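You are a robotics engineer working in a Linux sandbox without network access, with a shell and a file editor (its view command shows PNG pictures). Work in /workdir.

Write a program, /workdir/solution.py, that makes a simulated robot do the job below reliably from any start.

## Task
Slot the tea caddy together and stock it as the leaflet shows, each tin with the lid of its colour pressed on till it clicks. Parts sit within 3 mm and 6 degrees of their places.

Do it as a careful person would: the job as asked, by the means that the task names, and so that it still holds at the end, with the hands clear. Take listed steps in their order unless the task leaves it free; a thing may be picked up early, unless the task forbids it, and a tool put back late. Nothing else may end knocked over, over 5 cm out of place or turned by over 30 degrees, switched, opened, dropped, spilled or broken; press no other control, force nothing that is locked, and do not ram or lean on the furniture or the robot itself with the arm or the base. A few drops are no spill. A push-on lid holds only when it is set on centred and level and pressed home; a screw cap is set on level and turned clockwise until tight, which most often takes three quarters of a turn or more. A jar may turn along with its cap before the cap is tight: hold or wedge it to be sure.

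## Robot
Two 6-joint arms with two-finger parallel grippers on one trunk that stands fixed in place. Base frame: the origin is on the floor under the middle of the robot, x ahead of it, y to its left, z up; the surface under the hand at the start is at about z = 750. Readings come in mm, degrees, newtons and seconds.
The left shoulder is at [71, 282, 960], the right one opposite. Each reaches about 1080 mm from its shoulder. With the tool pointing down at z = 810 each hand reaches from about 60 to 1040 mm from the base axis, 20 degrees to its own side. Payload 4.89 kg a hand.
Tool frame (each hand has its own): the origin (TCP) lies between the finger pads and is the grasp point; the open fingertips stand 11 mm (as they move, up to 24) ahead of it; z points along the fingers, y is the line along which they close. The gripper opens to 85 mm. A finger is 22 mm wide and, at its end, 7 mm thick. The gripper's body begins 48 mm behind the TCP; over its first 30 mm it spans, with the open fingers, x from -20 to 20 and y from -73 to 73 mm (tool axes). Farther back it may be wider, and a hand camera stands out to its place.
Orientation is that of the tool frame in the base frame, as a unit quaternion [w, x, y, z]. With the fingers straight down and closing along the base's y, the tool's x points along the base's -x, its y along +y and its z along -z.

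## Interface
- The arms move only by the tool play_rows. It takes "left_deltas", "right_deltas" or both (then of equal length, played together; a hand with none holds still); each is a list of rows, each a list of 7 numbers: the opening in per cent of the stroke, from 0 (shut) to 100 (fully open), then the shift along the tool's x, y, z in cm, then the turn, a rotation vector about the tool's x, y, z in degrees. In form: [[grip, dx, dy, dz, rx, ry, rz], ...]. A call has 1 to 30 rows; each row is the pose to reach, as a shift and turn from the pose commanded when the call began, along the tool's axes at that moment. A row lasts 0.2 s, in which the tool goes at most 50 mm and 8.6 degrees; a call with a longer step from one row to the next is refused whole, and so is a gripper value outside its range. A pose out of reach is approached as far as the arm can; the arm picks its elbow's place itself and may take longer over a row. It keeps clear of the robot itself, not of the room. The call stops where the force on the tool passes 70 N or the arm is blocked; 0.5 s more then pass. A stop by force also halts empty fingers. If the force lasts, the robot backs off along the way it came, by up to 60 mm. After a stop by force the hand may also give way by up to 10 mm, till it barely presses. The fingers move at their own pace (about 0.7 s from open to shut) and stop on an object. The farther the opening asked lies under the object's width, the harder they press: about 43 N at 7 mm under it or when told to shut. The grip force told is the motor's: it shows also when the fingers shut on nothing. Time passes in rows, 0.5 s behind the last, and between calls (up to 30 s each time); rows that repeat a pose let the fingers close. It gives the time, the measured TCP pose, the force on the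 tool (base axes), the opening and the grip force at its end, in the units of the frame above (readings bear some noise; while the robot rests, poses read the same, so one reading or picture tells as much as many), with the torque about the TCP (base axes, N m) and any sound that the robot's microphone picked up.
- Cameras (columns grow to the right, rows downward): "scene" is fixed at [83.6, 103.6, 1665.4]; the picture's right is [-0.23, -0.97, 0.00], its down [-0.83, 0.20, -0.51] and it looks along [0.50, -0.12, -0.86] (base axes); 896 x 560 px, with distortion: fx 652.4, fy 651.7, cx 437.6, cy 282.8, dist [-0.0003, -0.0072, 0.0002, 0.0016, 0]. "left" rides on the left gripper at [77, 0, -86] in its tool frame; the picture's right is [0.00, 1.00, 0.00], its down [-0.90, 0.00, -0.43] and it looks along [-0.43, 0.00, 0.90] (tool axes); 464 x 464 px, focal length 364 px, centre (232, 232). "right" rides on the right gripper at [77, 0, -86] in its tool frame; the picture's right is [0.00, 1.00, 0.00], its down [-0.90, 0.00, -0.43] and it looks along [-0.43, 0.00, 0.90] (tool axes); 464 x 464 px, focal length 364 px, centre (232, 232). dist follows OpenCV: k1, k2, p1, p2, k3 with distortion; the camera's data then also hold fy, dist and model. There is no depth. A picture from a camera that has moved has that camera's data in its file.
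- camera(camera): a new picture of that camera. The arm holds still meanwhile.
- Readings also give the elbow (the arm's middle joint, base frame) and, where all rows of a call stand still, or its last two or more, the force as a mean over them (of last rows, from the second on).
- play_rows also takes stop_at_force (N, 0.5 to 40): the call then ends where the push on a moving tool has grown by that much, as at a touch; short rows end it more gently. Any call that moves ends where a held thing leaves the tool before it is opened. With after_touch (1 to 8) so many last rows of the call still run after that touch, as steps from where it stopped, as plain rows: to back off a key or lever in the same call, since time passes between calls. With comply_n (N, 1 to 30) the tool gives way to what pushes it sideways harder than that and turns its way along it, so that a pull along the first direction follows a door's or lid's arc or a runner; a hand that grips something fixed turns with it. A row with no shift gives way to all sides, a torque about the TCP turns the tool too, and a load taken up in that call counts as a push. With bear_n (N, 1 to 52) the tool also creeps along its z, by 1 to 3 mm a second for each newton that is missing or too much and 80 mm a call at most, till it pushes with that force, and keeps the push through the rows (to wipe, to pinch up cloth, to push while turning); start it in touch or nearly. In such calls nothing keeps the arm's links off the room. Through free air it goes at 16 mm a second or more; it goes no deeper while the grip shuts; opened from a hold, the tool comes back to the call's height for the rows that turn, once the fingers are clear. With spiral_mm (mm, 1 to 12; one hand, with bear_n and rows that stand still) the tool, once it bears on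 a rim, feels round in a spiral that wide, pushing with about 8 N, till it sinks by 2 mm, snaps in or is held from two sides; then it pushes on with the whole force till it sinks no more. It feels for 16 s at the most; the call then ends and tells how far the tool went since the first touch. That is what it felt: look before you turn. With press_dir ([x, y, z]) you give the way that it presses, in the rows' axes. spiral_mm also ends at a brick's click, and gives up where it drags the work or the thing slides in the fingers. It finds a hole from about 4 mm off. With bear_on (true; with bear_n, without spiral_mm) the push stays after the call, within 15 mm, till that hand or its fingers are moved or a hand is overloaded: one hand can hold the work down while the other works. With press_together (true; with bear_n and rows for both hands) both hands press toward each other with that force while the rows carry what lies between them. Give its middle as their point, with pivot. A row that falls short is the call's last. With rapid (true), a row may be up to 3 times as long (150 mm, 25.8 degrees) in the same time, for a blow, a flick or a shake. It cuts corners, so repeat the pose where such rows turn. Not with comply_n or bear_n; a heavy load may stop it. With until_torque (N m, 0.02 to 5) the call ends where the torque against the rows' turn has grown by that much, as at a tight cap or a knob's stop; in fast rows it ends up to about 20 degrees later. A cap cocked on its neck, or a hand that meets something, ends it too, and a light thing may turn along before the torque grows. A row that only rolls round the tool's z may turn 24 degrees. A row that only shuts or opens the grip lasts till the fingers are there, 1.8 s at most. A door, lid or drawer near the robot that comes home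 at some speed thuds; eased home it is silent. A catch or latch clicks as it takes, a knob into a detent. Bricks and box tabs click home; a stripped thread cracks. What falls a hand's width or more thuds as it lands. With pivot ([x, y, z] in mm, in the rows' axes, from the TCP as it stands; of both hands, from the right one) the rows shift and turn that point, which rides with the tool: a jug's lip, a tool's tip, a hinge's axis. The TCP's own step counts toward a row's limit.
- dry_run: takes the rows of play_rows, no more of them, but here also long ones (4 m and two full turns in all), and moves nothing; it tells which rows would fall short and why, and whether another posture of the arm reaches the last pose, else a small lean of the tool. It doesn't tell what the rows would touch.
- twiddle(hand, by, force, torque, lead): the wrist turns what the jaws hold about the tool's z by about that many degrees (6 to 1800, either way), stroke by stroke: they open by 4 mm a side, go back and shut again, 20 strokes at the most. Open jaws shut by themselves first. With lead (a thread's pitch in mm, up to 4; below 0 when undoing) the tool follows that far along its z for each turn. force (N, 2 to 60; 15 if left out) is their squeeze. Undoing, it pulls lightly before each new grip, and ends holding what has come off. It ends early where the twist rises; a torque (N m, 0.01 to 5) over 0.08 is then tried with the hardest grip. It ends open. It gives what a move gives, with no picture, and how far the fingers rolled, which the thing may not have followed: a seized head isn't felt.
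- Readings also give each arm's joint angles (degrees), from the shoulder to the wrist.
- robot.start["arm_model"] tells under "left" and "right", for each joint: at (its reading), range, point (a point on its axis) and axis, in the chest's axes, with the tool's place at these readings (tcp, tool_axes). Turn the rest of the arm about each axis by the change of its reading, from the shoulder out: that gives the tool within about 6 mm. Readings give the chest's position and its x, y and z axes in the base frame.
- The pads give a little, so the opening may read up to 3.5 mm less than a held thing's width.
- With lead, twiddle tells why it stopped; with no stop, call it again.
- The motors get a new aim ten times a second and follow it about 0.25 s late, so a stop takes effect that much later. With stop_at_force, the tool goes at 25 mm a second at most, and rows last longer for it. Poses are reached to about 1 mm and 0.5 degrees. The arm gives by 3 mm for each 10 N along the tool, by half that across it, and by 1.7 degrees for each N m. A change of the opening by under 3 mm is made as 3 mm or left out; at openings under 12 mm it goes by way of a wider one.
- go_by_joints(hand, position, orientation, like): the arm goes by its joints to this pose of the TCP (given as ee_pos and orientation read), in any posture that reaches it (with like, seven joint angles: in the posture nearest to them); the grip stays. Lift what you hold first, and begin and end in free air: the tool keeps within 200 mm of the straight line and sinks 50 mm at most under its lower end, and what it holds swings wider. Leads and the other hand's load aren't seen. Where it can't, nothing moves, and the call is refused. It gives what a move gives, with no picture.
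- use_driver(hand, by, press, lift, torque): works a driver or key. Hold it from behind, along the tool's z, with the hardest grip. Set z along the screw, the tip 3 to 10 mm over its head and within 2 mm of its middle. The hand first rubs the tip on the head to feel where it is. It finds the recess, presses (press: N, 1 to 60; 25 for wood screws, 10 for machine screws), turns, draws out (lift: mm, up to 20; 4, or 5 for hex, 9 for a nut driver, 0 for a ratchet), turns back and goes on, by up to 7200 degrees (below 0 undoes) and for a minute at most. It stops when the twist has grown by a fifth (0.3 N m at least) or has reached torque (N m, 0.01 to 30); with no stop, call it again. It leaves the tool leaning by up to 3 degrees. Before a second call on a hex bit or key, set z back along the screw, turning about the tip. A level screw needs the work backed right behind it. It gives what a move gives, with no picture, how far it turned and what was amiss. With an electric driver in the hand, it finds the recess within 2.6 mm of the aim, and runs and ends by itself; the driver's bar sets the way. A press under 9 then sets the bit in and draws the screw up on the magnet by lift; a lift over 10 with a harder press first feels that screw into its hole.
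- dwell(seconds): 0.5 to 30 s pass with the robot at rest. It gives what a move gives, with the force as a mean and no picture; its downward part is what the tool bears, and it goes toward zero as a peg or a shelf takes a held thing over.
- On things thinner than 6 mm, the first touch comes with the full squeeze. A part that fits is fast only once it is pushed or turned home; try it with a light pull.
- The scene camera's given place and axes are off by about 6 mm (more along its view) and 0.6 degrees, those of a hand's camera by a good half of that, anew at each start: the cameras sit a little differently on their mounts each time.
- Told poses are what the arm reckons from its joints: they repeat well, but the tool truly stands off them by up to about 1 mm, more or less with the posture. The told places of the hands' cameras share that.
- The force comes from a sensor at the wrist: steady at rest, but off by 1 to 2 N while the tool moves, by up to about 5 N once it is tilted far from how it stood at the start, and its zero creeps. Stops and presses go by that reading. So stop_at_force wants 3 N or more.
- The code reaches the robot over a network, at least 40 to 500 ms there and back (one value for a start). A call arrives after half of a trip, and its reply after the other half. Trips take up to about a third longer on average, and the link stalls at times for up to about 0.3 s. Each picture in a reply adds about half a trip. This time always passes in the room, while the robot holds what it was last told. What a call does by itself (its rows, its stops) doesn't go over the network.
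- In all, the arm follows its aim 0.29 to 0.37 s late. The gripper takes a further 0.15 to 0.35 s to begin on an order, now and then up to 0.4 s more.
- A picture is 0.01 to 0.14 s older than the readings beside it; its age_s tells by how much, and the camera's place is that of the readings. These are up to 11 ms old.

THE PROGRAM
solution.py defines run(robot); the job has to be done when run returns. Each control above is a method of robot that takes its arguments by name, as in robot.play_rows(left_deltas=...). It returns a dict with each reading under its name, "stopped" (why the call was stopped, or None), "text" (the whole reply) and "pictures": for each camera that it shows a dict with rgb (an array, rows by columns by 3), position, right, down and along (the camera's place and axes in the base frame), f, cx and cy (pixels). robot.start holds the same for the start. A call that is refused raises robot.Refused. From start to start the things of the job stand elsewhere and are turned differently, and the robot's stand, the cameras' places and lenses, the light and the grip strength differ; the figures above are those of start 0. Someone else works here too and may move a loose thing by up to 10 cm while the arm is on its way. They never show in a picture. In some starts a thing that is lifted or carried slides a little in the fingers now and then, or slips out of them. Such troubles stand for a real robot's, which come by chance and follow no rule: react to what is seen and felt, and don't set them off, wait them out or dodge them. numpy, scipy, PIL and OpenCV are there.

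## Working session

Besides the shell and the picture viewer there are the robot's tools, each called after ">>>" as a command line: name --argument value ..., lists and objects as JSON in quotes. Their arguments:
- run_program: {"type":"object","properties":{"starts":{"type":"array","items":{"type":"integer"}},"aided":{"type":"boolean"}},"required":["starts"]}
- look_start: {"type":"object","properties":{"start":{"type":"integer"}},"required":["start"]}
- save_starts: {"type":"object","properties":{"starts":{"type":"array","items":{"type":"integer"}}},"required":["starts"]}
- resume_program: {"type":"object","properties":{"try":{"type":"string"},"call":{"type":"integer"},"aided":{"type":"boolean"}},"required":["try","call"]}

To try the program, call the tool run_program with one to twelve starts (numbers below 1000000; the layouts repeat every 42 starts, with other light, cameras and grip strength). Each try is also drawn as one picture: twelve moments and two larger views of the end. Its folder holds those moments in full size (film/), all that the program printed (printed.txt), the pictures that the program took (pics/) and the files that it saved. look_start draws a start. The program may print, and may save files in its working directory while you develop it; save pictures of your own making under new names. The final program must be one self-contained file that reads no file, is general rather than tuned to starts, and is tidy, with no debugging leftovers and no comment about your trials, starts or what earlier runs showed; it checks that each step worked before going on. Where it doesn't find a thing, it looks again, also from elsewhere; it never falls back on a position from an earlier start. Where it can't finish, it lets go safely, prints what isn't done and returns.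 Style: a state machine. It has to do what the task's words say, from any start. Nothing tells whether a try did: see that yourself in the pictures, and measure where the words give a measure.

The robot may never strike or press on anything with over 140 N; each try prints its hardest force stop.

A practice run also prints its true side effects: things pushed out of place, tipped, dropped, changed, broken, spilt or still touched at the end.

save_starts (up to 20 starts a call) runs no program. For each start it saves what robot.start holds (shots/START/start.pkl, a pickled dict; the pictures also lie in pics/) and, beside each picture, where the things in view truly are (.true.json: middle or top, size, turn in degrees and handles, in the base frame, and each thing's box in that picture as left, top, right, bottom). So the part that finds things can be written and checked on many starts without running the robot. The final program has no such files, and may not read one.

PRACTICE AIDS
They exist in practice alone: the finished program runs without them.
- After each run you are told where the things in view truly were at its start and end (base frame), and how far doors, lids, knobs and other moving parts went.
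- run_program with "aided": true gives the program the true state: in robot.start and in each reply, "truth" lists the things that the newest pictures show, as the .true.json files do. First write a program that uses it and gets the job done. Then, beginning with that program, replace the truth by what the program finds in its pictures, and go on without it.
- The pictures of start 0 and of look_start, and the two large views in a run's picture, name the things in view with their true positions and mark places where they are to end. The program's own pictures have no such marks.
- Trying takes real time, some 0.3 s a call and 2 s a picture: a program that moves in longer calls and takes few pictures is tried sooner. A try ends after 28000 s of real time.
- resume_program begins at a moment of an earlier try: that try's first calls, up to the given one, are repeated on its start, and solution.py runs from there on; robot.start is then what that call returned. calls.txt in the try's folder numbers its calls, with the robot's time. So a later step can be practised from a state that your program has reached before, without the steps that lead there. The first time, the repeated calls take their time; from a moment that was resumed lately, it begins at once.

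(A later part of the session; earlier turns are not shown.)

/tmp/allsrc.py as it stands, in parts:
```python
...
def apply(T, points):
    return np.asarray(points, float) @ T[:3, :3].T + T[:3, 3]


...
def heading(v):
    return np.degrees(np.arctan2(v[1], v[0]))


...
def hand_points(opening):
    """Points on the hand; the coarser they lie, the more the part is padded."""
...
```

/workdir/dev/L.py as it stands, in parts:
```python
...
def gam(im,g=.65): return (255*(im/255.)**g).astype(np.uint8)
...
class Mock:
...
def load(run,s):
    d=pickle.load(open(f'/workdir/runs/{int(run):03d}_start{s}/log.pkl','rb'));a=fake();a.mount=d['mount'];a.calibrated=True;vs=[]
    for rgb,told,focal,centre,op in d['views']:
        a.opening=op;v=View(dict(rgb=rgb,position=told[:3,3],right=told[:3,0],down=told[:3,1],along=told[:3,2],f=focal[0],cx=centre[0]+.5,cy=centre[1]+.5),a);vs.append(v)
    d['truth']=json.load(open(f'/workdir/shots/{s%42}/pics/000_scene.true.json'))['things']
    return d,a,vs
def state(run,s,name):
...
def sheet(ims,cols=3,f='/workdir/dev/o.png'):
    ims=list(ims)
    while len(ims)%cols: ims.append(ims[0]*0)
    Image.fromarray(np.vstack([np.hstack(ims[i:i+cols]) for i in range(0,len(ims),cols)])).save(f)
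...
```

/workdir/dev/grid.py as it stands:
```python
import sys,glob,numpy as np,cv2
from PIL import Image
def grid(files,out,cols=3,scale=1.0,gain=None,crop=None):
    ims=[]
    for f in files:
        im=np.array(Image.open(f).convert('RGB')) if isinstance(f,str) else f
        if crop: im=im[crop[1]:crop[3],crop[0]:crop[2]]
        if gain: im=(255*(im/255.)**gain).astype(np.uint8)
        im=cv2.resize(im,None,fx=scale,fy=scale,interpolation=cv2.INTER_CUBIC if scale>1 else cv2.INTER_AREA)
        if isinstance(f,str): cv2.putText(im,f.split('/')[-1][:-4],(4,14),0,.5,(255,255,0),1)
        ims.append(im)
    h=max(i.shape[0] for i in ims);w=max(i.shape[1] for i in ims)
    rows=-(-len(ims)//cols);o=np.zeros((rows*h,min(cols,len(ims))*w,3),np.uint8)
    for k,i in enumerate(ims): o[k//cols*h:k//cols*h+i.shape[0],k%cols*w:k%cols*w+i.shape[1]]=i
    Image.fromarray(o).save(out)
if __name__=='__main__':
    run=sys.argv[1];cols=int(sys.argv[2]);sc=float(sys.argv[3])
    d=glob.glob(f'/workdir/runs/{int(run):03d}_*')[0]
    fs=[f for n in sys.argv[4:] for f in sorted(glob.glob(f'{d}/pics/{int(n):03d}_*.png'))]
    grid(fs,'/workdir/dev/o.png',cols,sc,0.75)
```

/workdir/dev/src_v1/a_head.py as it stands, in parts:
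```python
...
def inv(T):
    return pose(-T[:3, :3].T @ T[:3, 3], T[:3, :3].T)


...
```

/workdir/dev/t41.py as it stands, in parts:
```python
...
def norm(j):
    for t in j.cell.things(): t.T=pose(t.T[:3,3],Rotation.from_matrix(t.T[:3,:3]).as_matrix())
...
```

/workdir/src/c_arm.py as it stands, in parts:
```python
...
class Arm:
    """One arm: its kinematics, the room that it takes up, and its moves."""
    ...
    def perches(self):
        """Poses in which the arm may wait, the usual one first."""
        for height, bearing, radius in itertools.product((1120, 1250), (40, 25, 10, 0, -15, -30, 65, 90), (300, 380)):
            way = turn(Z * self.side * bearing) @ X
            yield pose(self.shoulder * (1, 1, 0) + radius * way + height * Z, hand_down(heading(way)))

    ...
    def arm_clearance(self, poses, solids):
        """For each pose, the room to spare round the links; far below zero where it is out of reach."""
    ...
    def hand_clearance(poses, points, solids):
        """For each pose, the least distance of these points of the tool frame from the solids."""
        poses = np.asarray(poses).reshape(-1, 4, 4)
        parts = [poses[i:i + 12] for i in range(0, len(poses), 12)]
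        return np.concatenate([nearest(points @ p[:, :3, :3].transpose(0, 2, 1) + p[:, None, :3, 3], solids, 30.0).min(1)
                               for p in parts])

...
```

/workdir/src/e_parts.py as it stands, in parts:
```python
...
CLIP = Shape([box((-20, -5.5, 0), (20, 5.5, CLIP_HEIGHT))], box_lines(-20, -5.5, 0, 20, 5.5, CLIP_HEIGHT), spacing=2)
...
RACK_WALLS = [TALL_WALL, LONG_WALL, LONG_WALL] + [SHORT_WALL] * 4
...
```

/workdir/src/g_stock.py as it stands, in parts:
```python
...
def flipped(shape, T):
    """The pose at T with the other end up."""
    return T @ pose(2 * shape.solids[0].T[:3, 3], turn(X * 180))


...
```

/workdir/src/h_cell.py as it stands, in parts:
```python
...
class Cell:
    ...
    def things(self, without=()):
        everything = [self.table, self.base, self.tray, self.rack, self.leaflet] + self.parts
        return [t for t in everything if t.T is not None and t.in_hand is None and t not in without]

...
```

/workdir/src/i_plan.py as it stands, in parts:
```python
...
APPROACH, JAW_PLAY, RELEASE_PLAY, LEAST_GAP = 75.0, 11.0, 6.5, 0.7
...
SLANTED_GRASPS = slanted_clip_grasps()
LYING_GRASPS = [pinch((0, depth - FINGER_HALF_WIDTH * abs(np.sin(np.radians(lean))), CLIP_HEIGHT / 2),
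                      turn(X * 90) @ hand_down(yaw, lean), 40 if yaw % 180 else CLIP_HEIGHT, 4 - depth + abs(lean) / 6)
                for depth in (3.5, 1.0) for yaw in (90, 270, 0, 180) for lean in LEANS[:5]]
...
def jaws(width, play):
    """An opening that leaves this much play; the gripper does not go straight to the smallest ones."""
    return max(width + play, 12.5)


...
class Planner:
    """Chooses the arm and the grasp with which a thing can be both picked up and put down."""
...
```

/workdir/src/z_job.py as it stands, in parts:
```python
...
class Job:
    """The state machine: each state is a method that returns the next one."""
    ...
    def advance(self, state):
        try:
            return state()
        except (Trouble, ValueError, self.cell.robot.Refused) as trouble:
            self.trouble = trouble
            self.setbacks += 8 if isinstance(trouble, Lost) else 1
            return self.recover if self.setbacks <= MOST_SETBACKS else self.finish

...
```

>>> run_program --starts '[273,274,32,33,34,35,36,37,38,39,40,41]'

```text
start 273: the program ran to its end; ended at 1145 s after 563 calls; force stops 0; side effects: none; picture: runs/049_start273/film.png
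truly, at the start (base frame, mm): caddy base middle [447.0, 95.0, 760.0], turned -46.0 degrees; short wall middle [637.0, 259.0, 785.0], turned 45.0 degrees; short wall middle [661.0, 235.0, 785.0], turned 45.0 degrees; short wall middle [686.0, 211.0, 785.0], turned 45.0 degrees; short wall middle [710.0, 187.0, 785.0], turned 45.0 degrees; long wall middle [613.0, 282.0, 780.0], turned 45.0 degrees; long wall middle [589.0, 306.0, 780.0], turned 45.0 degrees; tall wall middle [565.0, 330.0, 810.0], turned 45.0 degrees; green tea tin middle [725.0, -67.0, 793.0], turned -45.0 degrees; red tea tin middle [780.0, -208.0, 792.0], turned -17.0 degrees; yellow tea tin middle [656.0, 0.0, 793.0], turned 76.0 degrees; white pot middle [907.0, 104.0, 794.0], turned -172.0 degrees; white name clip middle [861.0, -178.0, 760.0], turned 76.0 degrees; brown pot middle [969.0, 2.0, 794.0], turned 72.0 degrees; brown name clip middle [520.0, -95.0, 766.0], turned 0.0 degrees; blue pot middle [780.0, 64.0, 798.0], turned 47.0 degrees
truly, at the end (base frame, mm): caddy base middle [448.0, 95.0, 760.0], turned -46.0 degrees; short wall middle [519.0, 21.0, 787.0], turned 44.0 degrees; short wall middle [472.0, 70.0, 787.0], turned 44.0 degrees; short wall middle [424.0, 119.0, 787.0], turned 44.0 degrees; short wall middle [377.0, 168.0, 787.0], turned 44.0 degrees; long wall middle [399.0, 46.0, 792.0], turned 134.0 degrees; long wall middle [448.0, 94.0, 792.0], turned 134.0 degrees; tall wall middle [497.0, 141.0, 822.0], turned 134.0 degrees; green tea tin middle [427.0, 167.0, 807.0], turned -46.0 degrees; red tea tin middle [473.0, 118.0, 807.0], turned 102.0 degrees; yellow tea tin middle [520.0, 67.0, 807.0], turned 75.0 degrees; white pot middle [377.0, 118.0, 814.0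], turned -173.0 degrees; white name clip middle [353.0, 94.0, 807.0], turned 134.0 degrees; brown pot middle [424.0, 71.0, 814.0], turned 146.0 degrees; brown name clip middle [399.0, 46.0, 807.0], turned -46.0 degrees; blue pot middle [472.0, 21.0, 814.0], turned 95.0 degrees
The caddy is put together and stocked.

start 274: the program ran to its end; ended at 1249 s after 526 calls; force stops 0; side effects: none; picture: runs/049_start274/film.png
truly, at the start (base frame, mm): caddy base middle [544.0, -50.0, 760.0], turned -45.0 degrees; short wall middle [714.0, 120.0, 785.0], turned 45.0 degrees; short wall middle [738.0, 96.0, 785.0], turned 45.0 degrees; short wall middle [762.0, 72.0, 785.0], turned 45.0 degrees; short wall middle [786.0, 48.0, 785.0], turned 45.0 degrees; long wall middle [690.0, 144.0, 780.0], turned 45.0 degrees; long wall middle [666.0, 168.0, 780.0], turned 45.0 degrees; tall wall middle [642.0, 192.0, 810.0], turned 45.0 degrees; green tea tin middle [795.0, -209.0, 793.0], turned -45.0 degrees; red tea tin middle [710.0, -51.0, 787.0], turned 122.0 degrees; yellow tea tin middle [900.0, 52.0, 787.0], turned -22.0 degrees; white pot middle [959.0, -223.0, 800.0], turned 164.0 degrees; white name clip middle [657.0, -210.0, 766.0], turned 19.0 degrees; brown pot middle [733.0, -139.0, 800.0], turned 90.0 degrees; brown name clip middle [791.0, -459.0, 760.0], turned 29.0 degrees; blue pot middle [845.0, -149.0, 800.0], turned -11.0 degrees
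truly, at the end (base frame, mm): caddy base middle [544.0, -50.0, 760.0], turned -45.0 degrees; short wall middle [616.0, -122.0, 787.0], turned 45.0 degrees; short wall middle [568.0, -74.0, 787.0], turned 45.0 degrees; short wall middle [520.0, -25.0, 787.0], turned 45.0 degrees; short wall middle [472.0, 23.0, 787.0], turned 45.0 degrees; long wall middle [496.0, -98.0, 792.0], turned 135.0 degrees; long wall middle [544.0, -50.0, 792.0], turned 135.0 degrees; tall wall middle [592.0, -1.0, 822.0], turned 135.0 degrees; green tea tin middle [522.0, 23.0, 807.0], turned -108.0 degrees; red tea tin middle [569.0, -26.0, 807.0], turned 122.0 degrees; yellow tea tin middle [617.0, -74.0, 807.0], turned 23.0 degrees; white pot middle [472.0, -25.0, 814.0], turned -136.0 degrees; white name clip middle [448.0, -50.0, 808.0], turned 135.0 degrees; brown pot middle [520.0, -74.0, 814.0], turned 135.0 degrees; brown name clip middle [495.0, -97.0, 808.0], turned 135.0 degrees; blue pot middle [569.0, -121.0, 814.0], turned 34.0 degrees
The caddy is put together and stocked.

start 32: the program ran to its end; ended at 940 s after 408 calls; force stops 0; side effects: none; picture: runs/049_start32/film.png
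truly, at the start (base frame, mm): caddy base middle [505.0, 205.0, 760.0], turned -46.0 degrees; short wall middle [679.0, 368.0, 785.0], turned 45.0 degrees; short wall middle [703.0, 344.0, 785.0], turned 45.0 degrees; short wall middle [727.0, 320.0, 785.0], turned 45.0 degrees; short wall middle [751.0, 296.0, 785.0], turned 45.0 degrees; long wall middle [655.0, 392.0, 780.0], turned 45.0 degrees; long wall middle [631.0, 416.0, 780.0], turned 45.0 degrees; tall wall middle [607.0, 440.0, 810.0], turned 45.0 degrees; green tea tin middle [760.0, 39.0, 793.0], turned -45.0 degrees; red tea tin middle [938.0, 51.0, 791.0], turned 23.0 degrees; yellow tea tin middle [873.0, 249.0, 787.0], turned -13.0 degrees; white pot middle [813.0, -143.0, 794.0], turned -21.0 degrees; white name clip middle [534.0, -9.0, 760.0], turned 77.0 degrees; brown pot middle [820.0, 99.0, 800.0], turned -45.0 degrees; brown name clip middle [682.0, -151.0, 760.0], turned 13.0 degrees; blue pot middle [717.0, 147.0, 800.0], turned 69.0 degrees
truly, at the end (base frame, mm): caddy base middle [505.0, 204.0, 760.0], turned -46.0 degrees; short wall middle [576.0, 131.0, 787.0], turned 44.0 degrees; short wall middle [529.0, 180.0, 787.0], turned 44.0 degrees; short wall middle [481.0, 229.0, 787.0], turned 44.0 degrees; short wall middle [434.0, 277.0, 787.0], turned 44.0 degrees; long wall middle [456.0, 157.0, 792.0], turned 134.0 degrees; long wall middle [505.0, 204.0, 792.0], turned 134.0 degrees; tall wall middle [554.0, 252.0, 822.0], turned 134.0 degrees; green tea tin middle [483.0, 276.0, 807.0], turned -46.0 degrees; red tea tin middle [530.0, 227.0, 807.0], turned 98.0 degrees; yellow tea tin middle [577.0, 179.0, 807.0], turned -58.0 degrees; white pot middle [432.0, 229.0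, 814.0], turned 23.0 degrees; white name clip middle [409.0, 205.0, 807.0], turned 135.0 degrees; brown pot middle [481.0, 180.0, 814.0], turned -76.0 degrees; brown name clip middle [456.0, 157.0, 807.0], turned -46.0 degrees; blue pot middle [528.0, 132.0, 814.0], turned 68.0 degrees
The caddy is put together and stocked.

start 33: the program ran to its end; ended at 1033 s after 483 calls; force stops 0; side effects: none; picture: runs/049_start33/film.png
truly, at the start (base frame, mm): caddy base middle [474.0, 93.0, 760.0], turned -41.0 degrees; short wall middle [643.0, 262.0, 785.0], turned 45.0 degrees; short wall middle [668.0, 238.0, 785.0], turned 45.0 degrees; short wall middle [692.0, 214.0, 785.0], turned 45.0 degrees; short wall middle [716.0, 189.0, 785.0], turned 45.0 degrees; long wall middle [619.0, 286.0, 780.0], turned 45.0 degrees; long wall middle [595.0, 310.0, 780.0], turned 45.0 degrees; tall wall middle [571.0, 334.0, 810.0], turned 45.0 degrees; green tea tin middle [725.0, -67.0, 793.0], turned -45.0 degrees; red tea tin middle [804.0, -146.0, 793.0], turned 12.0 degrees; yellow tea tin middle [649.0, 1.0, 793.0], turned -111.0 degrees; white pot middle [811.0, 186.0, 794.0], turned 30.0 degrees; white name clip middle [637.0, -245.0, 760.0], turned 120.0 degrees; brown pot middle [860.0, -9.0, 798.0], turned 170.0 degrees; brown name clip middle [578.0, -189.0, 760.0], turned 103.0 degrees; blue pot middle [746.0, 73.0, 800.0], turned -112.0 degrees
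truly, at the end (base frame, mm): caddy base middle [474.0, 93.0, 760.0], turned -41.0 degrees; short wall middle [551.0, 25.0, 787.0], turned 49.0 degrees; short wall middle [500.0, 70.0, 787.0], turned 49.0 degrees; short wall middle [448.0, 114.0, 787.0], turned 49.0 degrees; short wall middle [397.0, 159.0, 787.0], turned 49.0 degrees; long wall middle [430.0, 40.0, 792.0], turned -41.0 degrees; long wall middle [474.0, 92.0, 792.0], turned -41.0 degrees; tall wall middle [518.0, 143.0, 822.0], turned -41.0 degrees; green tea tin middle [444.0, 161.0, 807.0], turned -41.0 degrees; red tea tin middle [496.0, 116.0, 807.0], turned 76.0 degrees; yellow tea tin middle [548.0, 74.0, 807.0], turned -118.0 degrees; white pot middle [401.0, 111.0, 814.0], turned 20.0 degrees; white name clip middle [377.0, 84.0, 807.0], turned 139.0 degrees; brown pot middle [452.0, 64.0, 814.0], turned -110.0 degrees; brown name clip middle [429.0, 40.0, 807.0], turned 139.0 degrees; blue pot middle [504.0, 22.0, 814.0], turned -92.0 degrees
The caddy is put together and stocked.

start 34: the program ran to its end; ended at 1317 s after 544 calls; force stops 0; side effects: none; picture: runs/049_start34/film.png
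truly, at the start (base frame, mm): caddy base middle [537.0, 35.0, 760.0], turned -44.0 degrees; short wall middle [709.0, 184.0, 785.0], turned 46.0 degrees; short wall middle [733.0, 161.0, 785.0], turned 46.0 degrees; short wall middle [758.0, 137.0, 785.0], turned 46.0 degrees; short wall middle [782.0, 114.0, 785.0], turned 46.0 degrees; long wall middle [684.0, 208.0, 780.0], turned 46.0 degrees; long wall middle [660.0, 232.0, 780.0], turned 46.0 degrees; tall wall middle [635.0, 255.0, 810.0], turned 46.0 degrees; green tea tin middle [795.0, -138.0, 793.0], turned -45.0 degrees; red tea tin middle [829.0, -67.0, 793.0], turned -166.0 degrees; yellow tea tin middle [1028.0, -43.0, 787.0], turned 90.0 degrees; white pot middle [994.0, -157.0, 794.0], turned 102.0 degrees; white name clip middle [942.0, -219.0, 760.0], turned -80.0 degrees; brown pot middle [731.0, -40.0, 800.0], turned -125.0 degrees; brown name clip middle [767.0, -386.0, 760.0], turned 169.0 degrees; blue pot middle [938.0, 62.0, 794.0], turned -71.0 degrees
truly, at the end (base frame, mm): caddy base middle [537.0, 35.0, 760.0], turned -44.0 degrees; short wall middle [612.0, -35.0, 787.0], turned 46.0 degrees; short wall middle [562.0, 12.0, 787.0], turned 46.0 degrees; short wall middle [513.0, 59.0, 787.0], turned 46.0 degrees; short wall middle [464.0, 106.0, 787.0], turned 46.0 degrees; long wall middle [491.0, -14.0, 792.0], turned 136.0 degrees; long wall middle [538.0, 35.0, 792.0], turned -44.0 degrees; tall wall middle [585.0, 84.0, 823.0], turned -44.0 degrees; green tea tin middle [513.0, 107.0, 807.0], turned 1.0 degrees; red tea tin middle [563.0, 59.0, 807.0], turned -105.0 degrees; yellow tea tin middle [611.0, 12.0, 807.0], turned 151.0 degrees; white pot middle [464.0, 58.0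, 814.0], turned 133.0 degrees; white name clip middle [442.0, 33.0, 807.0], turned -44.0 degrees; brown pot middle [515.0, 10.0, 814.0], turned -169.0 degrees; brown name clip middle [492.0, -15.0, 807.0], turned 136.0 degrees; blue pot middle [563.0, -38.0, 814.0], turned 5.0 degrees
The caddy is put together and stocked.

start 35: the program ran to its end; ended at 2072 s after 679 calls; force stops 0; side effects: none; picture: runs/049_start35/film.png
truly, at the start (base frame, mm): caddy base middle [560.0, -44.0, 760.0], turned -46.0 degrees; short wall middle [714.0, 120.0, 785.0], turned 45.0 degrees; short wall middle [738.0, 96.0, 785.0], turned 45.0 degrees; short wall middle [762.0, 72.0, 785.0], turned 45.0 degrees; short wall middle [786.0, 48.0, 785.0], turned 45.0 degrees; long wall middle [690.0, 144.0, 780.0], turned 45.0 degrees; long wall middle [666.0, 168.0, 780.0], turned 45.0 degrees; tall wall middle [642.0, 192.0, 810.0], turned 45.0 degrees; green tea tin middle [795.0, -209.0, 793.0], turned -45.0 degrees; red tea tin middle [865.0, -293.0, 793.0], turned 64.0 degrees; yellow tea tin middle [649.0, -294.0, 793.0], turned -36.0 degrees; white pot middle [899.0, 19.0, 794.0], turned -179.0 degrees; white name clip middle [829.0, -380.0, 755.0], turned 29.0 degrees; brown pot middle [857.0, -62.0, 797.0], turned -112.0 degrees; brown name clip middle [510.0, -177.0, 760.0], turned 161.0 degrees; blue pot middle [965.0, -272.0, 794.0], turned -19.0 degrees
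truly, at the end (base frame, mm): caddy base middle [560.0, -45.0, 760.0], turned -46.0 degrees; short wall middle [631.0, -118.0, 787.0], turned 44.0 degrees; short wall middle [584.0, -70.0, 787.0], turned 44.0 degrees; short wall middle [536.0, -21.0, 787.0], turned 44.0 degrees; short wall middle [489.0, 28.0, 787.0], turned 44.0 degrees; long wall middle [511.0, -93.0, 792.0], turned -46.0 degrees; long wall middle [560.0, -46.0, 792.0], turned -46.0 degrees; tall wall middle [609.0, 2.0, 822.0], turned -46.0 degrees; green tea tin middle [537.0, 27.0, 807.0], turned 46.0 degrees; red tea tin middle [585.0, -22.0, 807.0], turned 63.0 degrees; yellow tea tin middle [632.0, -72.0, 807.0], turned 53.0 degrees; white pot middle [488.0, -20.0, 814.0], turned -120.0 degrees; white name clip middle [464.0, -44.0, 807.0], turned -46.0 degrees; brown pot middle [535.0, -69.0, 814.0], turned -8.0 degrees; brown name clip middle [511.0, -93.0, 807.0], turned 134.0 degrees; blue pot middle [583.0, -119.0, 814.0], turned 101.0 degrees
The caddy is put together and stocked.

start 36: the program ran to its end; ended at 1114 s after 499 calls; force stops 0; side effects: none; picture: runs/049_start36/film.png
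truly, at the start (base frame, mm): caddy base middle [524.0, 209.0, 760.0], turned -44.0 degrees; short wall middle [686.0, 375.0, 785.0], turned 48.0 degrees; short wall middle [711.0, 352.0, 785.0], turned 48.0 degrees; short wall middle [737.0, 330.0, 785.0], turned 48.0 degrees; short wall middle [762.0, 307.0, 785.0], turned 48.0 degrees; long wall middle [661.0, 398.0, 780.0], turned 48.0 degrees; long wall middle [635.0, 420.0, 780.0], turned 48.0 degrees; tall wall middle [610.0, 443.0, 810.0], turned 48.0 degrees; green tea tin middle [760.0, 39.0, 793.0], turned -45.0 degrees; red tea tin middle [735.0, 177.0, 793.0], turned 133.0 degrees; yellow tea tin middle [917.0, 208.0, 787.0], turned 1.0 degrees; white pot middle [880.0, 39.0, 800.0], turned -45.0 degrees; white name clip middle [905.0, -57.0, 760.0], turned 104.0 degrees; brown pot middle [841.0, 118.0, 800.0], turned -170.0 degrees; brown name clip middle [755.0, -172.0, 755.0], turned -142.0 degrees; blue pot middle [996.0, 106.0, 794.0], turned -25.0 degrees
truly, at the end (base frame, mm): caddy base middle [524.0, 208.0, 760.0], turned -44.0 degrees; short wall middle [597.0, 137.0, 787.0], turned 46.0 degrees; short wall middle [548.0, 184.0, 787.0], turned 46.0 degrees; short wall middle [500.0, 232.0, 787.0], turned 46.0 degrees; short wall middle [451.0, 279.0, 787.0], turned 46.0 degrees; long wall middle [477.0, 159.0, 792.0], turned 136.0 degrees; long wall middle [524.0, 208.0, 792.0], turned 136.0 degrees; tall wall middle [572.0, 257.0, 822.0], turned 136.0 degrees; green tea tin middle [499.0, 280.0, 807.0], turned -45.0 degrees; red tea tin middle [548.0, 232.0, 807.0], turned 133.0 degrees; yellow tea tin middle [597.0, 184.0, 807.0], turned 64.0 degrees; white pot middle [452.0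, 231.0, 814.0], turned -59.0 degrees; white name clip middle [428.0, 206.0, 807.0], turned -44.0 degrees; brown pot middle [500.0, 183.0, 814.0], turned -139.0 degrees; brown name clip middle [476.0, 160.0, 807.0], turned 136.0 degrees; blue pot middle [550.0, 136.0, 814.0], turned 81.0 degrees
The caddy is put together and stocked.

start 37: the program ran to its end; ended at 1122 s after 505 calls; force stops 0; side effects: none; picture: runs/049_start37/film.png
truly, at the start (base frame, mm): caddy base middle [583.0, 142.0, 760.0], turned -47.0 degrees; short wall middle [750.0, 297.0, 785.0], turned 45.0 degrees; short wall middle [774.0, 273.0, 785.0], turned 45.0 degrees; short wall middle [798.0, 249.0, 785.0], turned 45.0 degrees; short wall middle [822.0, 225.0, 785.0], turned 45.0 degrees; long wall middle [725.0, 321.0, 780.0], turned 45.0 degrees; long wall middle [701.0, 345.0, 780.0], turned 45.0 degrees; tall wall middle [677.0, 369.0, 810.0], turned 45.0 degrees; green tea tin middle [831.0, -32.0, 793.0], turned -45.0 degrees; red tea tin middle [925.0, -165.0, 787.0], turned 45.0 degrees; yellow tea tin middle [763.0, -95.0, 793.0], turned 5.0 degrees; white pot middle [862.0, -129.0, 800.0], turned 150.0 degrees; white name clip middle [641.0, -16.0, 760.0], turned -120.0 degrees; brown pot middle [948.0, 232.0, 794.0], turned -33.0 degrees; brown name clip middle [557.0, -4.0, 760.0], turned 146.0 degrees; blue pot middle [786.0, 70.0, 800.0], turned 29.0 degrees
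truly, at the end (base frame, mm): caddy base middle [584.0, 142.0, 760.0], turned -47.0 degrees; short wall middle [654.0, 67.0, 787.0], turned 43.0 degrees; short wall middle [608.0, 117.0, 787.0], turned 43.0 degrees; short wall middle [561.0, 167.0, 787.0], turned 43.0 degrees; short wall middle [515.0, 217.0, 787.0], turned 43.0 degrees; long wall middle [534.0, 95.0, 792.0], turned 133.0 degrees; long wall middle [584.0, 141.0, 792.0], turned 133.0 degrees; tall wall middle [634.0, 188.0, 822.0], turned 133.0 degrees; green tea tin middle [564.0, 216.0, 807.0], turned -50.0 degrees; red tea tin middle [610.0, 165.0, 807.0], turned 163.0 degrees; yellow tea tin middle [657.0, 115.0, 807.0], turned -12.0 degrees; white pot middle [513.0, 168.0, 814.0], turned 135.0 degrees; white name clip middle [488.0, 145.0, 807.0], turned -47.0 degrees; brown pot middle [559.0, 118.0, 814.0], turned 10.0 degrees; brown name clip middle [535.0, 95.0, 807.0], turned 133.0 degrees; blue pot middle [606.0, 69.0, 814.0], turned 42.0 degrees
The caddy is put together and stocked.

start 38: the program ran to its end; ended at 1173 s after 374 calls; force stops 0; side effects: none; picture: runs/049_start38/film.png
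truly, at the start (base frame, mm): caddy base middle [579.0, 132.0, 760.0], turned -41.0 degrees; short wall middle [745.0, 292.0, 785.0], turned 46.0 degrees; short wall middle [769.0, 268.0, 785.0], turned 46.0 degrees; short wall middle [794.0, 245.0, 785.0], turned 46.0 degrees; short wall middle [818.0, 221.0, 785.0], turned 46.0 degrees; long wall middle [721.0, 316.0, 780.0], turned 46.0 degrees; long wall middle [697.0, 340.0, 780.0], turned 46.0 degrees; tall wall middle [672.0, 363.0, 810.0], turned 46.0 degrees; green tea tin middle [831.0, -32.0, 793.0], turned -45.0 degrees; red tea tin middle [942.0, -25.0, 793.0], turned 61.0 degrees; yellow tea tin middle [938.0, 190.0, 787.0], turned -166.0 degrees; white pot middle [1058.0, 99.0, 794.0], turned 155.0 degrees; white name clip middle [637.0, -112.0, 760.0], turned 65.0 degrees; brown pot middle [807.0, -131.0, 800.0], turned 127.0 degrees; brown name clip middle [691.0, 27.0, 755.0], turned -135.0 degrees; blue pot middle [769.0, 65.0, 800.0], turned 149.0 degrees
truly, at the end (base frame, mm): caddy base middle [579.0, 131.0, 760.0], turned -41.0 degrees; short wall middle [656.0, 65.0, 787.0], turned 49.0 degrees; short wall middle [605.0, 109.0, 787.0], turned 49.0 degrees; short wall middle [553.0, 154.0, 787.0], turned 49.0 degrees; short wall middle [502.0, 198.0, 787.0], turned 49.0 degrees; long wall middle [535.0, 80.0, 792.0], turned -41.0 degrees; long wall middle [579.0, 132.0, 792.0], turned -41.0 degrees; tall wall middle [623.0, 183.0, 822.0], turned -41.0 degrees; green tea tin middle [831.0, -32.0, 793.0], turned -45.0 degrees; white name clip middle [484.0, 125.0, 807.0], turned 139.0 degrees; brown pot middle [807.0, -131.0, 800.0], turned 127.0 degrees; brown name clip middle [691.0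, 27.0, 755.0], turned -135.0 degrees; blue name clip middle [903.0, -200.0, 760.0], turned 10.0 degrees; green tin lid middle [747.0, -74.0, 763.0], turned -156.0 degrees; red tin lid middle [967.0, -117.0, 760.0], turned 44.0 degrees; yellow tin lid middle [756.0, -213.0, 761.0], turned -45.0 degrees
Not done: brown name clip, blue name clip, green tin, red tin, yellow tin, green lid, red lid, yellow lid, white pot, brown pot, blue pot (the brown name clip cannot be got at).

start 39: the program ran to its end; ended at 1141 s after 492 calls; force stops 0; side effects: none; picture: runs/049_start39/film.png
truly, at the start (base frame, mm): caddy base middle [556.0, 106.0, 760.0], turned -42.0 degrees; short wall middle [723.0, 269.0, 785.0], turned 49.0 degrees; short wall middle [748.0, 247.0, 785.0], turned 49.0 degrees; short wall middle [774.0, 225.0, 785.0], turned 49.0 degrees; short wall middle [800.0, 202.0, 785.0], turned 49.0 degrees; long wall middle [697.0, 292.0, 780.0], turned 49.0 degrees; long wall middle [671.0, 314.0, 780.0], turned 49.0 degrees; tall wall middle [646.0, 336.0, 810.0], turned 49.0 degrees; green tea tin middle [795.0, -67.0, 793.0], turned -45.0 degrees; red tea tin middle [955.0, -34.0, 791.0], turned 139.0 degrees; yellow tea tin middle [844.0, -129.0, 793.0], turned -45.0 degrees; white pot middle [660.0, -41.0, 800.0], turned -29.0 degrees; white name clip middle [730.0, -108.0, 766.0], turned 154.0 degrees; brown pot middle [896.0, 21.0, 798.0], turned 106.0 degrees; brown name clip middle [898.0, -205.0, 760.0], turned -74.0 degrees; blue pot middle [939.0, -163.0, 794.0], turned 113.0 degrees
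truly, at the end (base frame, mm): caddy base middle [555.0, 105.0, 760.0], turned -42.0 degrees; short wall middle [631.0, 36.0, 787.0], turned 48.0 degrees; short wall middle [580.0, 82.0, 787.0], turned 48.0 degrees; short wall middle [530.0, 127.0, 787.0], turned 48.0 degrees; short wall middle [479.0, 173.0, 787.0], turned 48.0 degrees; long wall middle [510.0, 54.0, 792.0], turned 138.0 degrees; long wall middle [555.0, 104.0, 792.0], turned 138.0 degrees; tall wall middle [601.0, 155.0, 822.0], turned 138.0 degrees; green tea tin middle [527.0, 175.0, 807.0], turned -42.0 degrees; red tea tin middle [578.0, 129.0, 807.0], turned -97.0 degrees; yellow tea tin middle [629.0, 84.0, 807.0], turned -86.0 degrees; white pot middle [482.0, 124.0, 814.0], turned -41.0 degrees; white name clip middle [459.0, 99.0, 807.0], turned 138.0 degrees; brown pot middle [532.0, 78.0, 814.0], turned 168.0 degrees; brown name clip middle [509.0, 54.0, 807.0], turned -42.0 degrees; blue pot middle [583.0, 34.0, 814.0], turned 131.0 degrees
The caddy is put together and stocked.

start 40: the program ran to its end; ended at 958 s after 278 calls; force stops 0; side effects: none; picture: runs/049_start40/film.png
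truly, at the start (base frame, mm): caddy base middle [509.0, 57.0, 760.0], turned -45.0 degrees; short wall middle [679.0, 226.0, 785.0], turned 45.0 degrees; short wall middle [703.0, 202.0, 785.0], turned 45.0 degrees; short wall middle [727.0, 178.0, 785.0], turned 45.0 degrees; short wall middle [751.0, 154.0, 785.0], turned 45.0 degrees; long wall middle [655.0, 250.0, 780.0], turned 45.0 degrees; long wall middle [631.0, 274.0, 780.0], turned 45.0 degrees; tall wall middle [607.0, 298.0, 810.0], turned 45.0 degrees; green tea tin middle [760.0, -103.0, 793.0], turned -45.0 degrees; red tea tin middle [698.0, -158.0, 793.0], turned 122.0 degrees; yellow tea tin middle [965.0, 72.0, 787.0], turned 6.0 degrees; white pot middle [610.0, -229.0, 797.0], turned -145.0 degrees; white name clip middle [580.0, -84.0, 755.0], turned -135.0 degrees; brown pot middle [995.0, -70.0, 794.0], turned 27.0 degrees; brown name clip middle [693.0, -61.0, 766.0], turned -9.0 degrees; blue pot middle [760.0, 18.0, 800.0], turned -45.0 degrees
truly, at the end (base frame, mm): caddy base middle [509.0, 56.0, 760.0], turned -45.0 degrees; short wall middle [582.0, -16.0, 787.0], turned 45.0 degrees; short wall middle [533.0, 32.0, 787.0], turned 45.0 degrees; short wall middle [485.0, 80.0, 787.0], turned 45.0 degrees; short wall middle [437.0, 128.0, 787.0], turned 45.0 degrees; long wall middle [461.0, 8.0, 792.0], turned 135.0 degrees; long wall middle [509.0, 56.0, 792.0], turned 135.0 degrees; tall wall middle [558.0, 104.0, 822.0], turned -45.0 degrees; green tea tin middle [760.0, -103.0, 793.0], turned -45.0 degrees; red tea tin middle [698.0, -158.0, 793.0], turned 122.0 degrees; yellow tea tin middle [965.0, 72.0, 787.0], turned 6.0 degrees; white pot middle [610.0, -229.0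, 797.0], turned -145.0 degrees; white name clip middle [580.0, -84.0, 755.0], turned -135.0 degrees; brown pot middle [995.0, -70.0, 794.0], turned 27.0 degrees; brown name clip middle [693.0, -61.0, 766.0], turned -9.0 degrees; blue pot middle [760.0, 18.0, 800.0], turned -45.0 degrees
Not done: white name clip, brown name clip, blue name clip, green tin, red tin, yellow tin, green lid, red lid, yellow lid, white pot, brown pot, blue pot (the white name clip cannot be got at).

start 41: the program ran to its end; ended at 964 s after 467 calls; force stops 0; side effects: none; picture: runs/049_start41/film.png
truly, at the start (base frame, mm): caddy base middle [568.0, 71.0, 760.0], turned -45.0 degrees; short wall middle [744.0, 226.0, 785.0], turned 46.0 degrees; short wall middle [768.0, 202.0, 785.0], turned 46.0 degrees; short wall middle [792.0, 178.0, 785.0], turned 46.0 degrees; short wall middle [817.0, 155.0, 785.0], turned 46.0 degrees; long wall middle [719.0, 249.0, 780.0], turned 46.0 degrees; long wall middle [695.0, 273.0, 780.0], turned 46.0 degrees; tall wall middle [670.0, 297.0, 810.0], turned 46.0 degrees; green tea tin middle [814.0, -101.0, 793.0], turned -45.0 degrees; red tea tin middle [776.0, -30.0, 793.0], turned -80.0 degrees; yellow tea tin middle [808.0, -214.0, 793.0], turned -25.0 degrees; white pot middle [1037.0, -66.0, 794.0], turned -166.0 degrees; white name clip middle [953.0, -205.0, 760.0], turned 122.0 degrees; brown pot middle [907.0, -56.0, 800.0], turned -96.0 degrees; brown name clip middle [803.0, -354.0, 760.0], turned -27.0 degrees; blue pot middle [987.0, 58.0, 794.0], turned -10.0 degrees
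truly, at the end (base frame, mm): caddy base middle [567.0, 70.0, 760.0], turned -44.0 degrees; short wall middle [640.0, -1.0, 787.0], turned 46.0 degrees; short wall middle [591.0, 47.0, 787.0], turned 46.0 degrees; short wall middle [543.0, 94.0, 787.0], turned 46.0 degrees; short wall middle [494.0, 142.0, 787.0], turned 45.0 degrees; long wall middle [519.0, 22.0, 792.0], turned 135.0 degrees; long wall middle [566.0, 70.0, 792.0], turned 135.0 degrees; tall wall middle [614.0, 119.0, 822.0], turned 135.0 degrees; green tea tin middle [544.0, 143.0, 807.0], turned -16.0 degrees; red tea tin middle [591.0, 93.0, 807.0], turned -65.0 degrees; yellow tea tin middle [639.0, 47.0, 807.0], turned -114.0 degrees; white pot middle [494.0, 93.0, 814.0], turned -165.0 degrees; white name clip middle [471.0, 70.0, 807.0], turned 135.0 degrees; brown pot middle [543.0, 45.0, 814.0], turned -21.0 degrees; brown name clip middle [520.0, 21.0, 807.0], turned -44.0 degrees; blue pot middle [592.0, -3.0, 814.0], turned 81.0 degrees
The caddy is put together and stocked.
```

```bash
cd /workdir/dev; ls ../runs/049_start38/pics | tail -6; ls ../runs/049_start40/pics | tail -6; cat > t1.py <<'E'
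from L import *
ims=[]
for s in (38,40):
    f=sorted(glob.glob(f'/workdir/runs/049_start{s}/pics/*.png'),key=lambda x:int(x.split('/')[-1].split('_')[0]))
    ims+=[gam(np.array(Image.open(x).convert('RGB'))) for x in f[-3:]]
sheet(ims)
E
python t1.py
```

```text
419_left.json
419_left.png
425_left.json
425_left.png
428_left.json
428_left.png
320_left.json
320_left.png
322_left.json
322_left.png
326_left.json
326_left.png
```

View /workdir/dev/o.png

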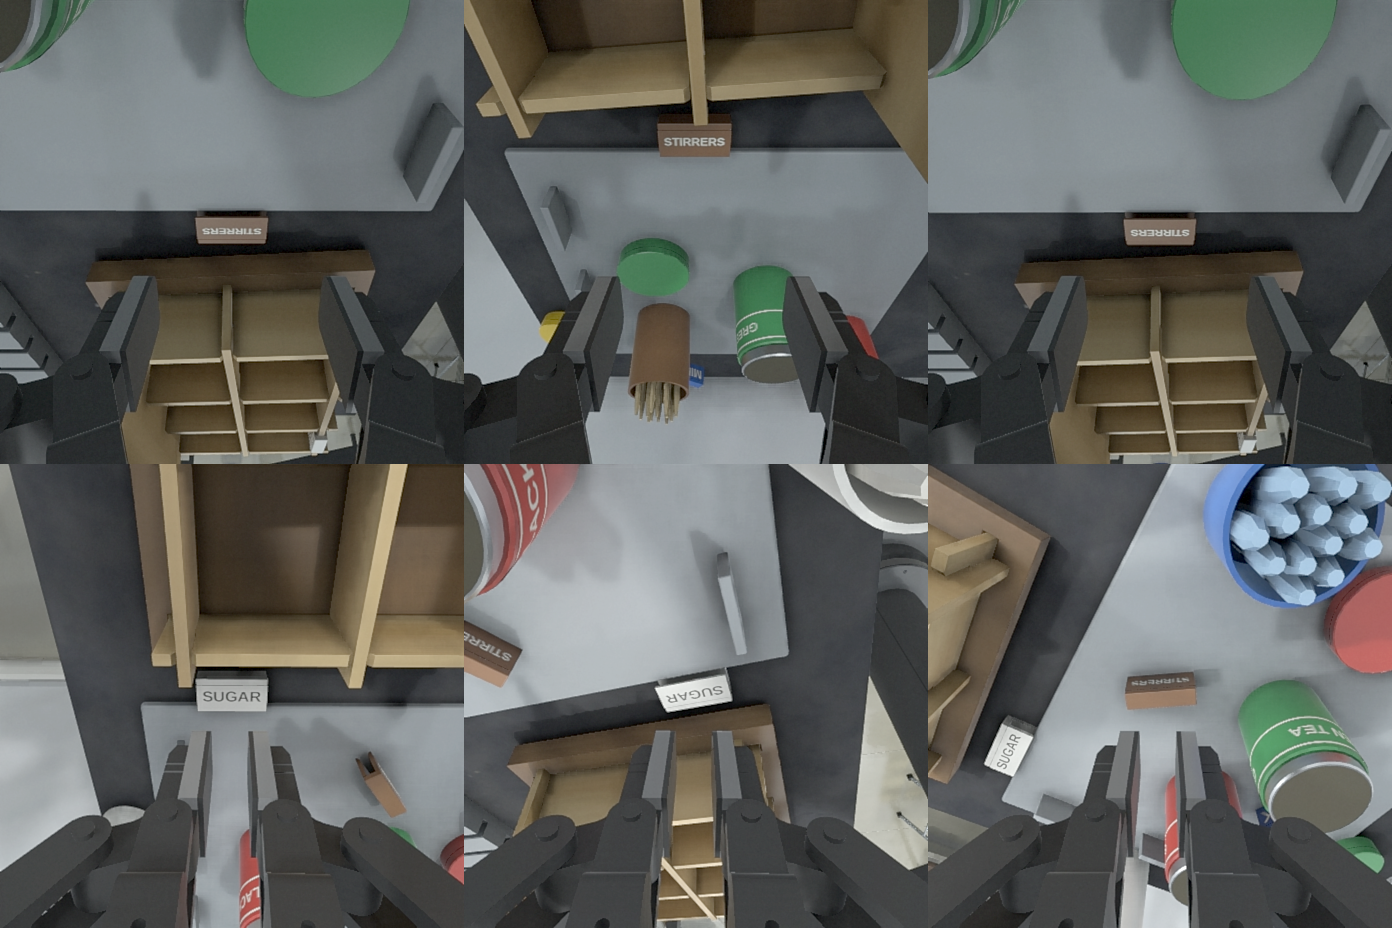

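>>> save_starts --starts '[32,33,34,35,36,37,38,39,40,41]'

```text
shots/32: start.pkl, pics/000_scene.true.json, pics/000_right.true.json, pics/000_left.true.json
shots/33: start.pkl, pics/000_scene.true.json, pics/000_right.true.json, pics/000_left.true.json
shots/34: start.pkl, pics/000_scene.true.json, pics/000_right.true.json, pics/000_left.true.json
shots/35: start.pkl, pics/000_scene.true.json, pics/000_right.true.json, pics/000_left.true.json
shots/36: start.pkl, pics/000_scene.true.json, pics/000_right.true.json, pics/000_left.true.json
shots/37: start.pkl, pics/000_scene.true.json, pics/000_right.true.json, pics/000_left.true.json
shots/38: start.pkl, pics/000_scene.true.json, pics/000_right.true.json, pics/000_left.true.json
shots/39: start.pkl, pics/000_scene.true.json, pics/000_right.true.json, pics/000_left.true.json
shots/40: start.pkl, pics/000_scene.true.json, pics/000_right.true.json, pics/000_left.true.json
shots/41: start.pkl, pics/000_scene.true.json, pics/000_right.true.json, pics/000_left.true.json
```

```bash
cd /workdir/dev; cat > replay.py <<'E'
from L import *
class Replay(Mock):
    def __init__(self,run,s):
        Mock.__init__(self,s)
        self.files=sorted((x for x in glob.glob(f'/workdir/runs/{int(run):03d}_start{s}/pics/*.png') if not x.split('/')[-1].startswith('000')),key=lambda x:int(x.split('/')[-1].split('_')[0]))
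    def camera(self,camera):
        f=self.files.pop(0);assert camera in f,(camera,f)
        j=json.load(open(f[:-4]+'.json'));j['rgb']=np.array(Image.open(f).convert('RGB'))
        for k in ('position','right','down','along'): j[k]=np.array(j[k])
        return dict(pictures={camera:j})
def surveyed(run,s):
    job=Job(Replay(run,s));st=job.find_caddy
    for a in job.cell.arms: a.note_offset=lambda p:None
    while st.__name__!='next_step':
        st=job.advance(st);print(st.__name__,end=' ',flush=True)
    for a in job.cell.arms: del a.note_offset
    return job
def save(job,f):
    SH={k:v for k,v in globals().items() if isinstance(v,Shape)}
    class Sv(pickle.Pickler):
        def persistent_id(self,o):
            if isinstance(o,Shape): return next(k for k,v in SH.items() if v is o)
            if isinstance(o,type) and o.__name__ in ('Job','Step','Cell','Thing','Arm','View','Solid','Grasp','Plan'): return o.__name__
            if isinstance(o,Mock): return 'robot'
    job.views=[];job.cell.readings.pop('pictures',None);job.trouble=None
    Sv(open(f,'wb')).dump((job,'next_step',0))
if __name__=='__main__':
    s=int(sys.argv[2]);save(surveyed(sys.argv[1],s),f'/workdir/dev/lay_{s}.pkl')
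E
nproc; (python replay.py 49 38 & python replay.py 49 40; wait) 2>&1 | tail; ls *.pkl | head -20
```

```text
2
calibrate calibrate survey survey map_fixtures map_fixtures list_steps list_steps find_stock find_stock calibrate_right calibrate_right next_step next_step lay_38.pkl
lay_40.pkl
```

```bash
cd /workdir/dev; cat > t1.py <<'E'
from L import *
def built(s):
    j=state(0,0,f'/workdir/dev/lay_{s}.pkl');c=j.cell
    for st in j.steps[:7]: st.thing.T=st.goal;st.done=True
    for a in c.arms: a.aim=next(a.perches());a.parked=True
    return j
if __name__=='__main__':
  for s,name in ((38,'brown name clip'),(40,'white name clip')):
    j=built(s);c=j.cell;t=next(p for p in c.parts if p.name==name)
    print(s,'clip in base',(inv(c.base.T)@t.T)[:3],'tray in base',(inv(c.base.T)@c.tray.T)[:3,3],heading((inv(c.base.T)@c.tray.T)[:3,0]),sep='\n')
    for p in c.parts:
        if p.shape not in RACK_WALLS and np.linalg.norm(p.middle-t.middle)<170: print('  ',p.name,apply(inv(c.base.T),p.middle))
    for T in (t.T,flipped(CLIP,t.T)):
        t.T=T;P=Planner(c,t);print('up in base',(inv(c.base.T)@T)[:3,2])
        for gname,G in (('slanted',SLANTED_GRASPS),('lying',LYING_GRASPS)):
            for i,g in enumerate(G):
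                for tn in P.turns:
                    tool=T@tn@g.tool
                    if tool[2,2]>-0.3: continue
                    pts=hand_points(round(jaws(g.width,RELEASE_PLAY)))
                    gap=Arm.hand_clearance(tool,pts,P.room)[0]
                    if gap>-1.5: print(gname,i,g.width,'z',(inv(c.base.T)@tool)[:3,2],'gap',round(gap,1),{x.name:round(Arm.hand_clearance(tool,pts,x.solids)[0],1) for x in c.things([t]) if Arm.hand_clearance(tool,pts,x.solids)[0]<4},[a.arm_clearance(tool,P.room)[0].round() for a in c.arms])
        break
E
python t1.py | sed 's/np.float64//g'; grep -n "def hand_points" -B22 -A32 ../src/*.py | cut -d- -f3- | cut -c1-140
```

```text
38
clip in base
[[  0.07   0.     1.   143.11]
 [  1.     0.    -0.07  -4.83]
 [ -0.     1.    -0.     5.4 ]]
tray in base
[295.72  16.88  -0.05]
-3.965647799943955
   green lid [262.19 -44.88  12.99]
   green tin [297.65  41.98  37.94]
   blue pot [187.67  74.38  41.02]
   white name clip [ 203.26 -145.62   10.58]
   brown name clip [153.59  -5.55   5.4 ]
up in base [ 1.   -0.07 -0.  ]
slanted 6 40 z [-0.82  0.06 -0.57] gap -1.4 {'tray': (2.4), 'green lid': (0.8), 'green tin': (1.3), 'brown pot': (2.2), 'blue pot': (-1.4)} [(-1000.0), (-21.0)]
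lying 1 40 z [ 0.26 -0.02 -0.97] gap 0.2 {'table': (2.7), 'tray': (2.4), 'long wall': (0.2)} [(36.0), (47.0)]
lying 7 40 z [ 0.26 -0.02 -0.97] gap 0.2 {'table': (2.7), 'tray': (2.4), 'long wall': (0.2)} [(36.0), (47.0)]
lying 21 40 z [ 0.26 -0.02 -0.97] gap 1.5 {'long wall': (1.5)} [(39.0), (49.0)]
lying 27 40 z [ 0.26 -0.02 -0.97] gap 1.5 {'long wall': (1.5)} [(39.0), (49.0)]
40
clip in base
[[ -0.    -0.     1.   139.03]
 [  1.    -0.     0.   -49.79]
 [  0.     1.     0.     5.57]]
tray in base
[289.88  39.54   0.3 ]
-0.008243476521781564
   red tin [285.28 -18.16  38.27]
   white pot [ 273.07 -129.93   38.13]
   white name clip [149.53 -49.77   5.58]
   brown name clip [213.17  46.8   16.74]
up in base [1. 0. 0.]
slanted 16 40 z [-0.42 -0.   -0.91] gap -1.0 {'table': (2.2), 'tray': (-1.0)} [(50.0), (50.0)]
slanted 18 40 z [-0.42 -0.   -0.91] gap -0.8 {'tray': (-0.8)} [(50.0), (50.0)]
lying 0 40 z [ 0.  0. -1.] gap -0.7 {'table': (2.8), 'tray': (-0.7)} [(50.0), (50.0)]
lying 1 40 z [ 0.26  0.   -0.97] gap -0.5 {'table': (2.8), 'tray': (2.5), 'long wall': (-0.5)} [(33.0), (50.0)]
lying 2 40 z [-0.26  0.   -0.97] gap -0.6 {'table': (2.8), 'tray': (-0.6)} [(50.0), (50.0)]
lying 4 40 z [-0.47 -0.   -0.88] gap 0.1 {'table': (2.7), 'tray': (0.1)} [(44.0), (50.0)]
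lying 5 40 z [ 0.  0. -1.] gap -0.7 {'table': (2.8), 'tray': (-0.7)} [(-1000.0), (50.0)]
lying 7 40 z [ 0.26  0.   -0.97] gap -0.5 {'table': (2.8), 'tray': (2.5), 'long wall': (-0.5)} [(33.0), (50.0)]
lying 20 40 z [ 0.  0. -1.] gap -0.7 {'tray': (-0.7)} [(50.0), (50.0)]
lying 21 40 z [ 0.26  0.   -0.97] gap -0.4 {'long wall': (-0.4)} [(36.0), (50.0)]
lying 22 40 z [-0.26  0.   -0.97] gap -0.6 {'tray': (-0.6)} [(50.0), (50.0)]
lying 24 40 z [-0.47 -0.   -0.88] gap 0.1 {'tray': (0.1)} [(44.0), (50.0)]
lying 25 40 z [ 0.  0. -1.] gap -0.7 {'tray': (-0.7)} [(-1000.0), (50.0)]
lying 27 40 z [ 0.26  0.   -0.97] gap -0.4 {'long wall': (-0.4)} [(36.0), (50.0)]
lying 30 21.0 z [ 0.  0. -1.] gap -1.2 {'base': (-0.5), 'tray': (-1.1), 'long wall': (0.6), 'short wall': (-1.2)} [(50.0), (50.0)]
lying 31 21.0 z [ 0.   -0.26 -0.97] gap -1.2 {'base': (-0.5), 'tray': (-1.1), 'short wall': (-1.2)} [(50.0), (50.0)]
lying 33 21.0 z [ 0.   -0.47 -0.88] gap -1.2 {'base': (-0.5), 'tray': (-1.2), 'long wall': (1.4), 'short wall': (-1.2)} [(22.0), (22.0)]
lying 35 21.0 z [ 0.  0. -1.] gap -1.2 {'base': (-0.5), 'tray': (-1.1), 'long wall': (0.6), 'short wall': (-1.2)} [(50.0), (50.0)]
lying 37 21.0 z [ 0.   -0.26 -0.97] gap -1.2 {'base': (-0.5), 'tray': (-1.1), 'short wall': (-1.2)} [(50.0), (50.0)]
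lying 39 21.0 z [ 0.   -0.47 -0.88] gap -1.2 {'base': (-0.5), 'tray': (-1.2), 'long wall': (1.4), 'short wall': (-1.2)} [(22.0), (22.0)]

def finger_solids(opening):
    """Pads, pad carriers and links of both fingers, in the tool frame."""
    def link(a, b, half_width, half_thickness):
        middle, way = (np.array(a) + b) / 2, np.array(b) - a
        return Solid(pose((0, *middle), turn(X * heading(way))),
                     (half_width, np.linalg.norm(way) / 2 + 3, half_thickness))

    y, tip = opening / 2, fingertip(opening)
    pivot, knuckle = (y + 8.2, tip - 43), (y + 26, tip - 47)
    driver = (np.interp(opening, (0, 52, 85), (57, 62, 63)), np.interp(opening, (0, 52, 85), (-61, -74, -85)))
    one = [box((-FINGER_HALF_WIDTH, y, tip - 37.5), (FINGER_HALF_WIDTH, y + 7, tip)),
           box((-8, y + 7, tip - 40), (8, y + 13, tip - 5)),
           link(pivot, knuckle, 13.5, 6.5), link(knuckle, driver, 13.5, 6.5), link(pivot, (13.2, -75), 19.5, 6.5)]
    return one + [solid.moved(flat((0, 0, 0), 180)) for solid in one]


PALM_SOLIDS = [box((-20, -25, -64), (20, 25, -48)), box((-20, -43, -97), (20, 43, -64)), drum(38, -160, -97),
               box((-56, -16, -120), (-28, 16, -80)), box((62, -17, -115), (98, 17, -80))]


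@functools.lru_cache(maxsize=None)
../src/b_solid.py:105:def hand_points(opening):
    """Points on the hand; the coarser they lie, the more the part is padded."""
    fingers = finger_solids(opening)
    fine = [solid.skin(5.5) for solid in fingers[0:2] + fingers[5:7]]
    coarse = [Solid(solid.T, solid.half + padding, solid.cylinder).skin(spacing)
              for solids, padding, spacing in ((fingers[2:5] + fingers[7:], 1.5, 10), (PALM_SOLIDS, 4, 15)) for solid in solids]
    return np.vstack(fine + coarse)


def jaw_points(opening):
    """Points round the room between the pads."""
    tip = fingertip(opening)
    return box((-FINGER_HALF_WIDTH, -opening / 2, tip - 37.5), (FINGER_HALF_WIDTH, opening / 2, tip)).skin(4.5)
```

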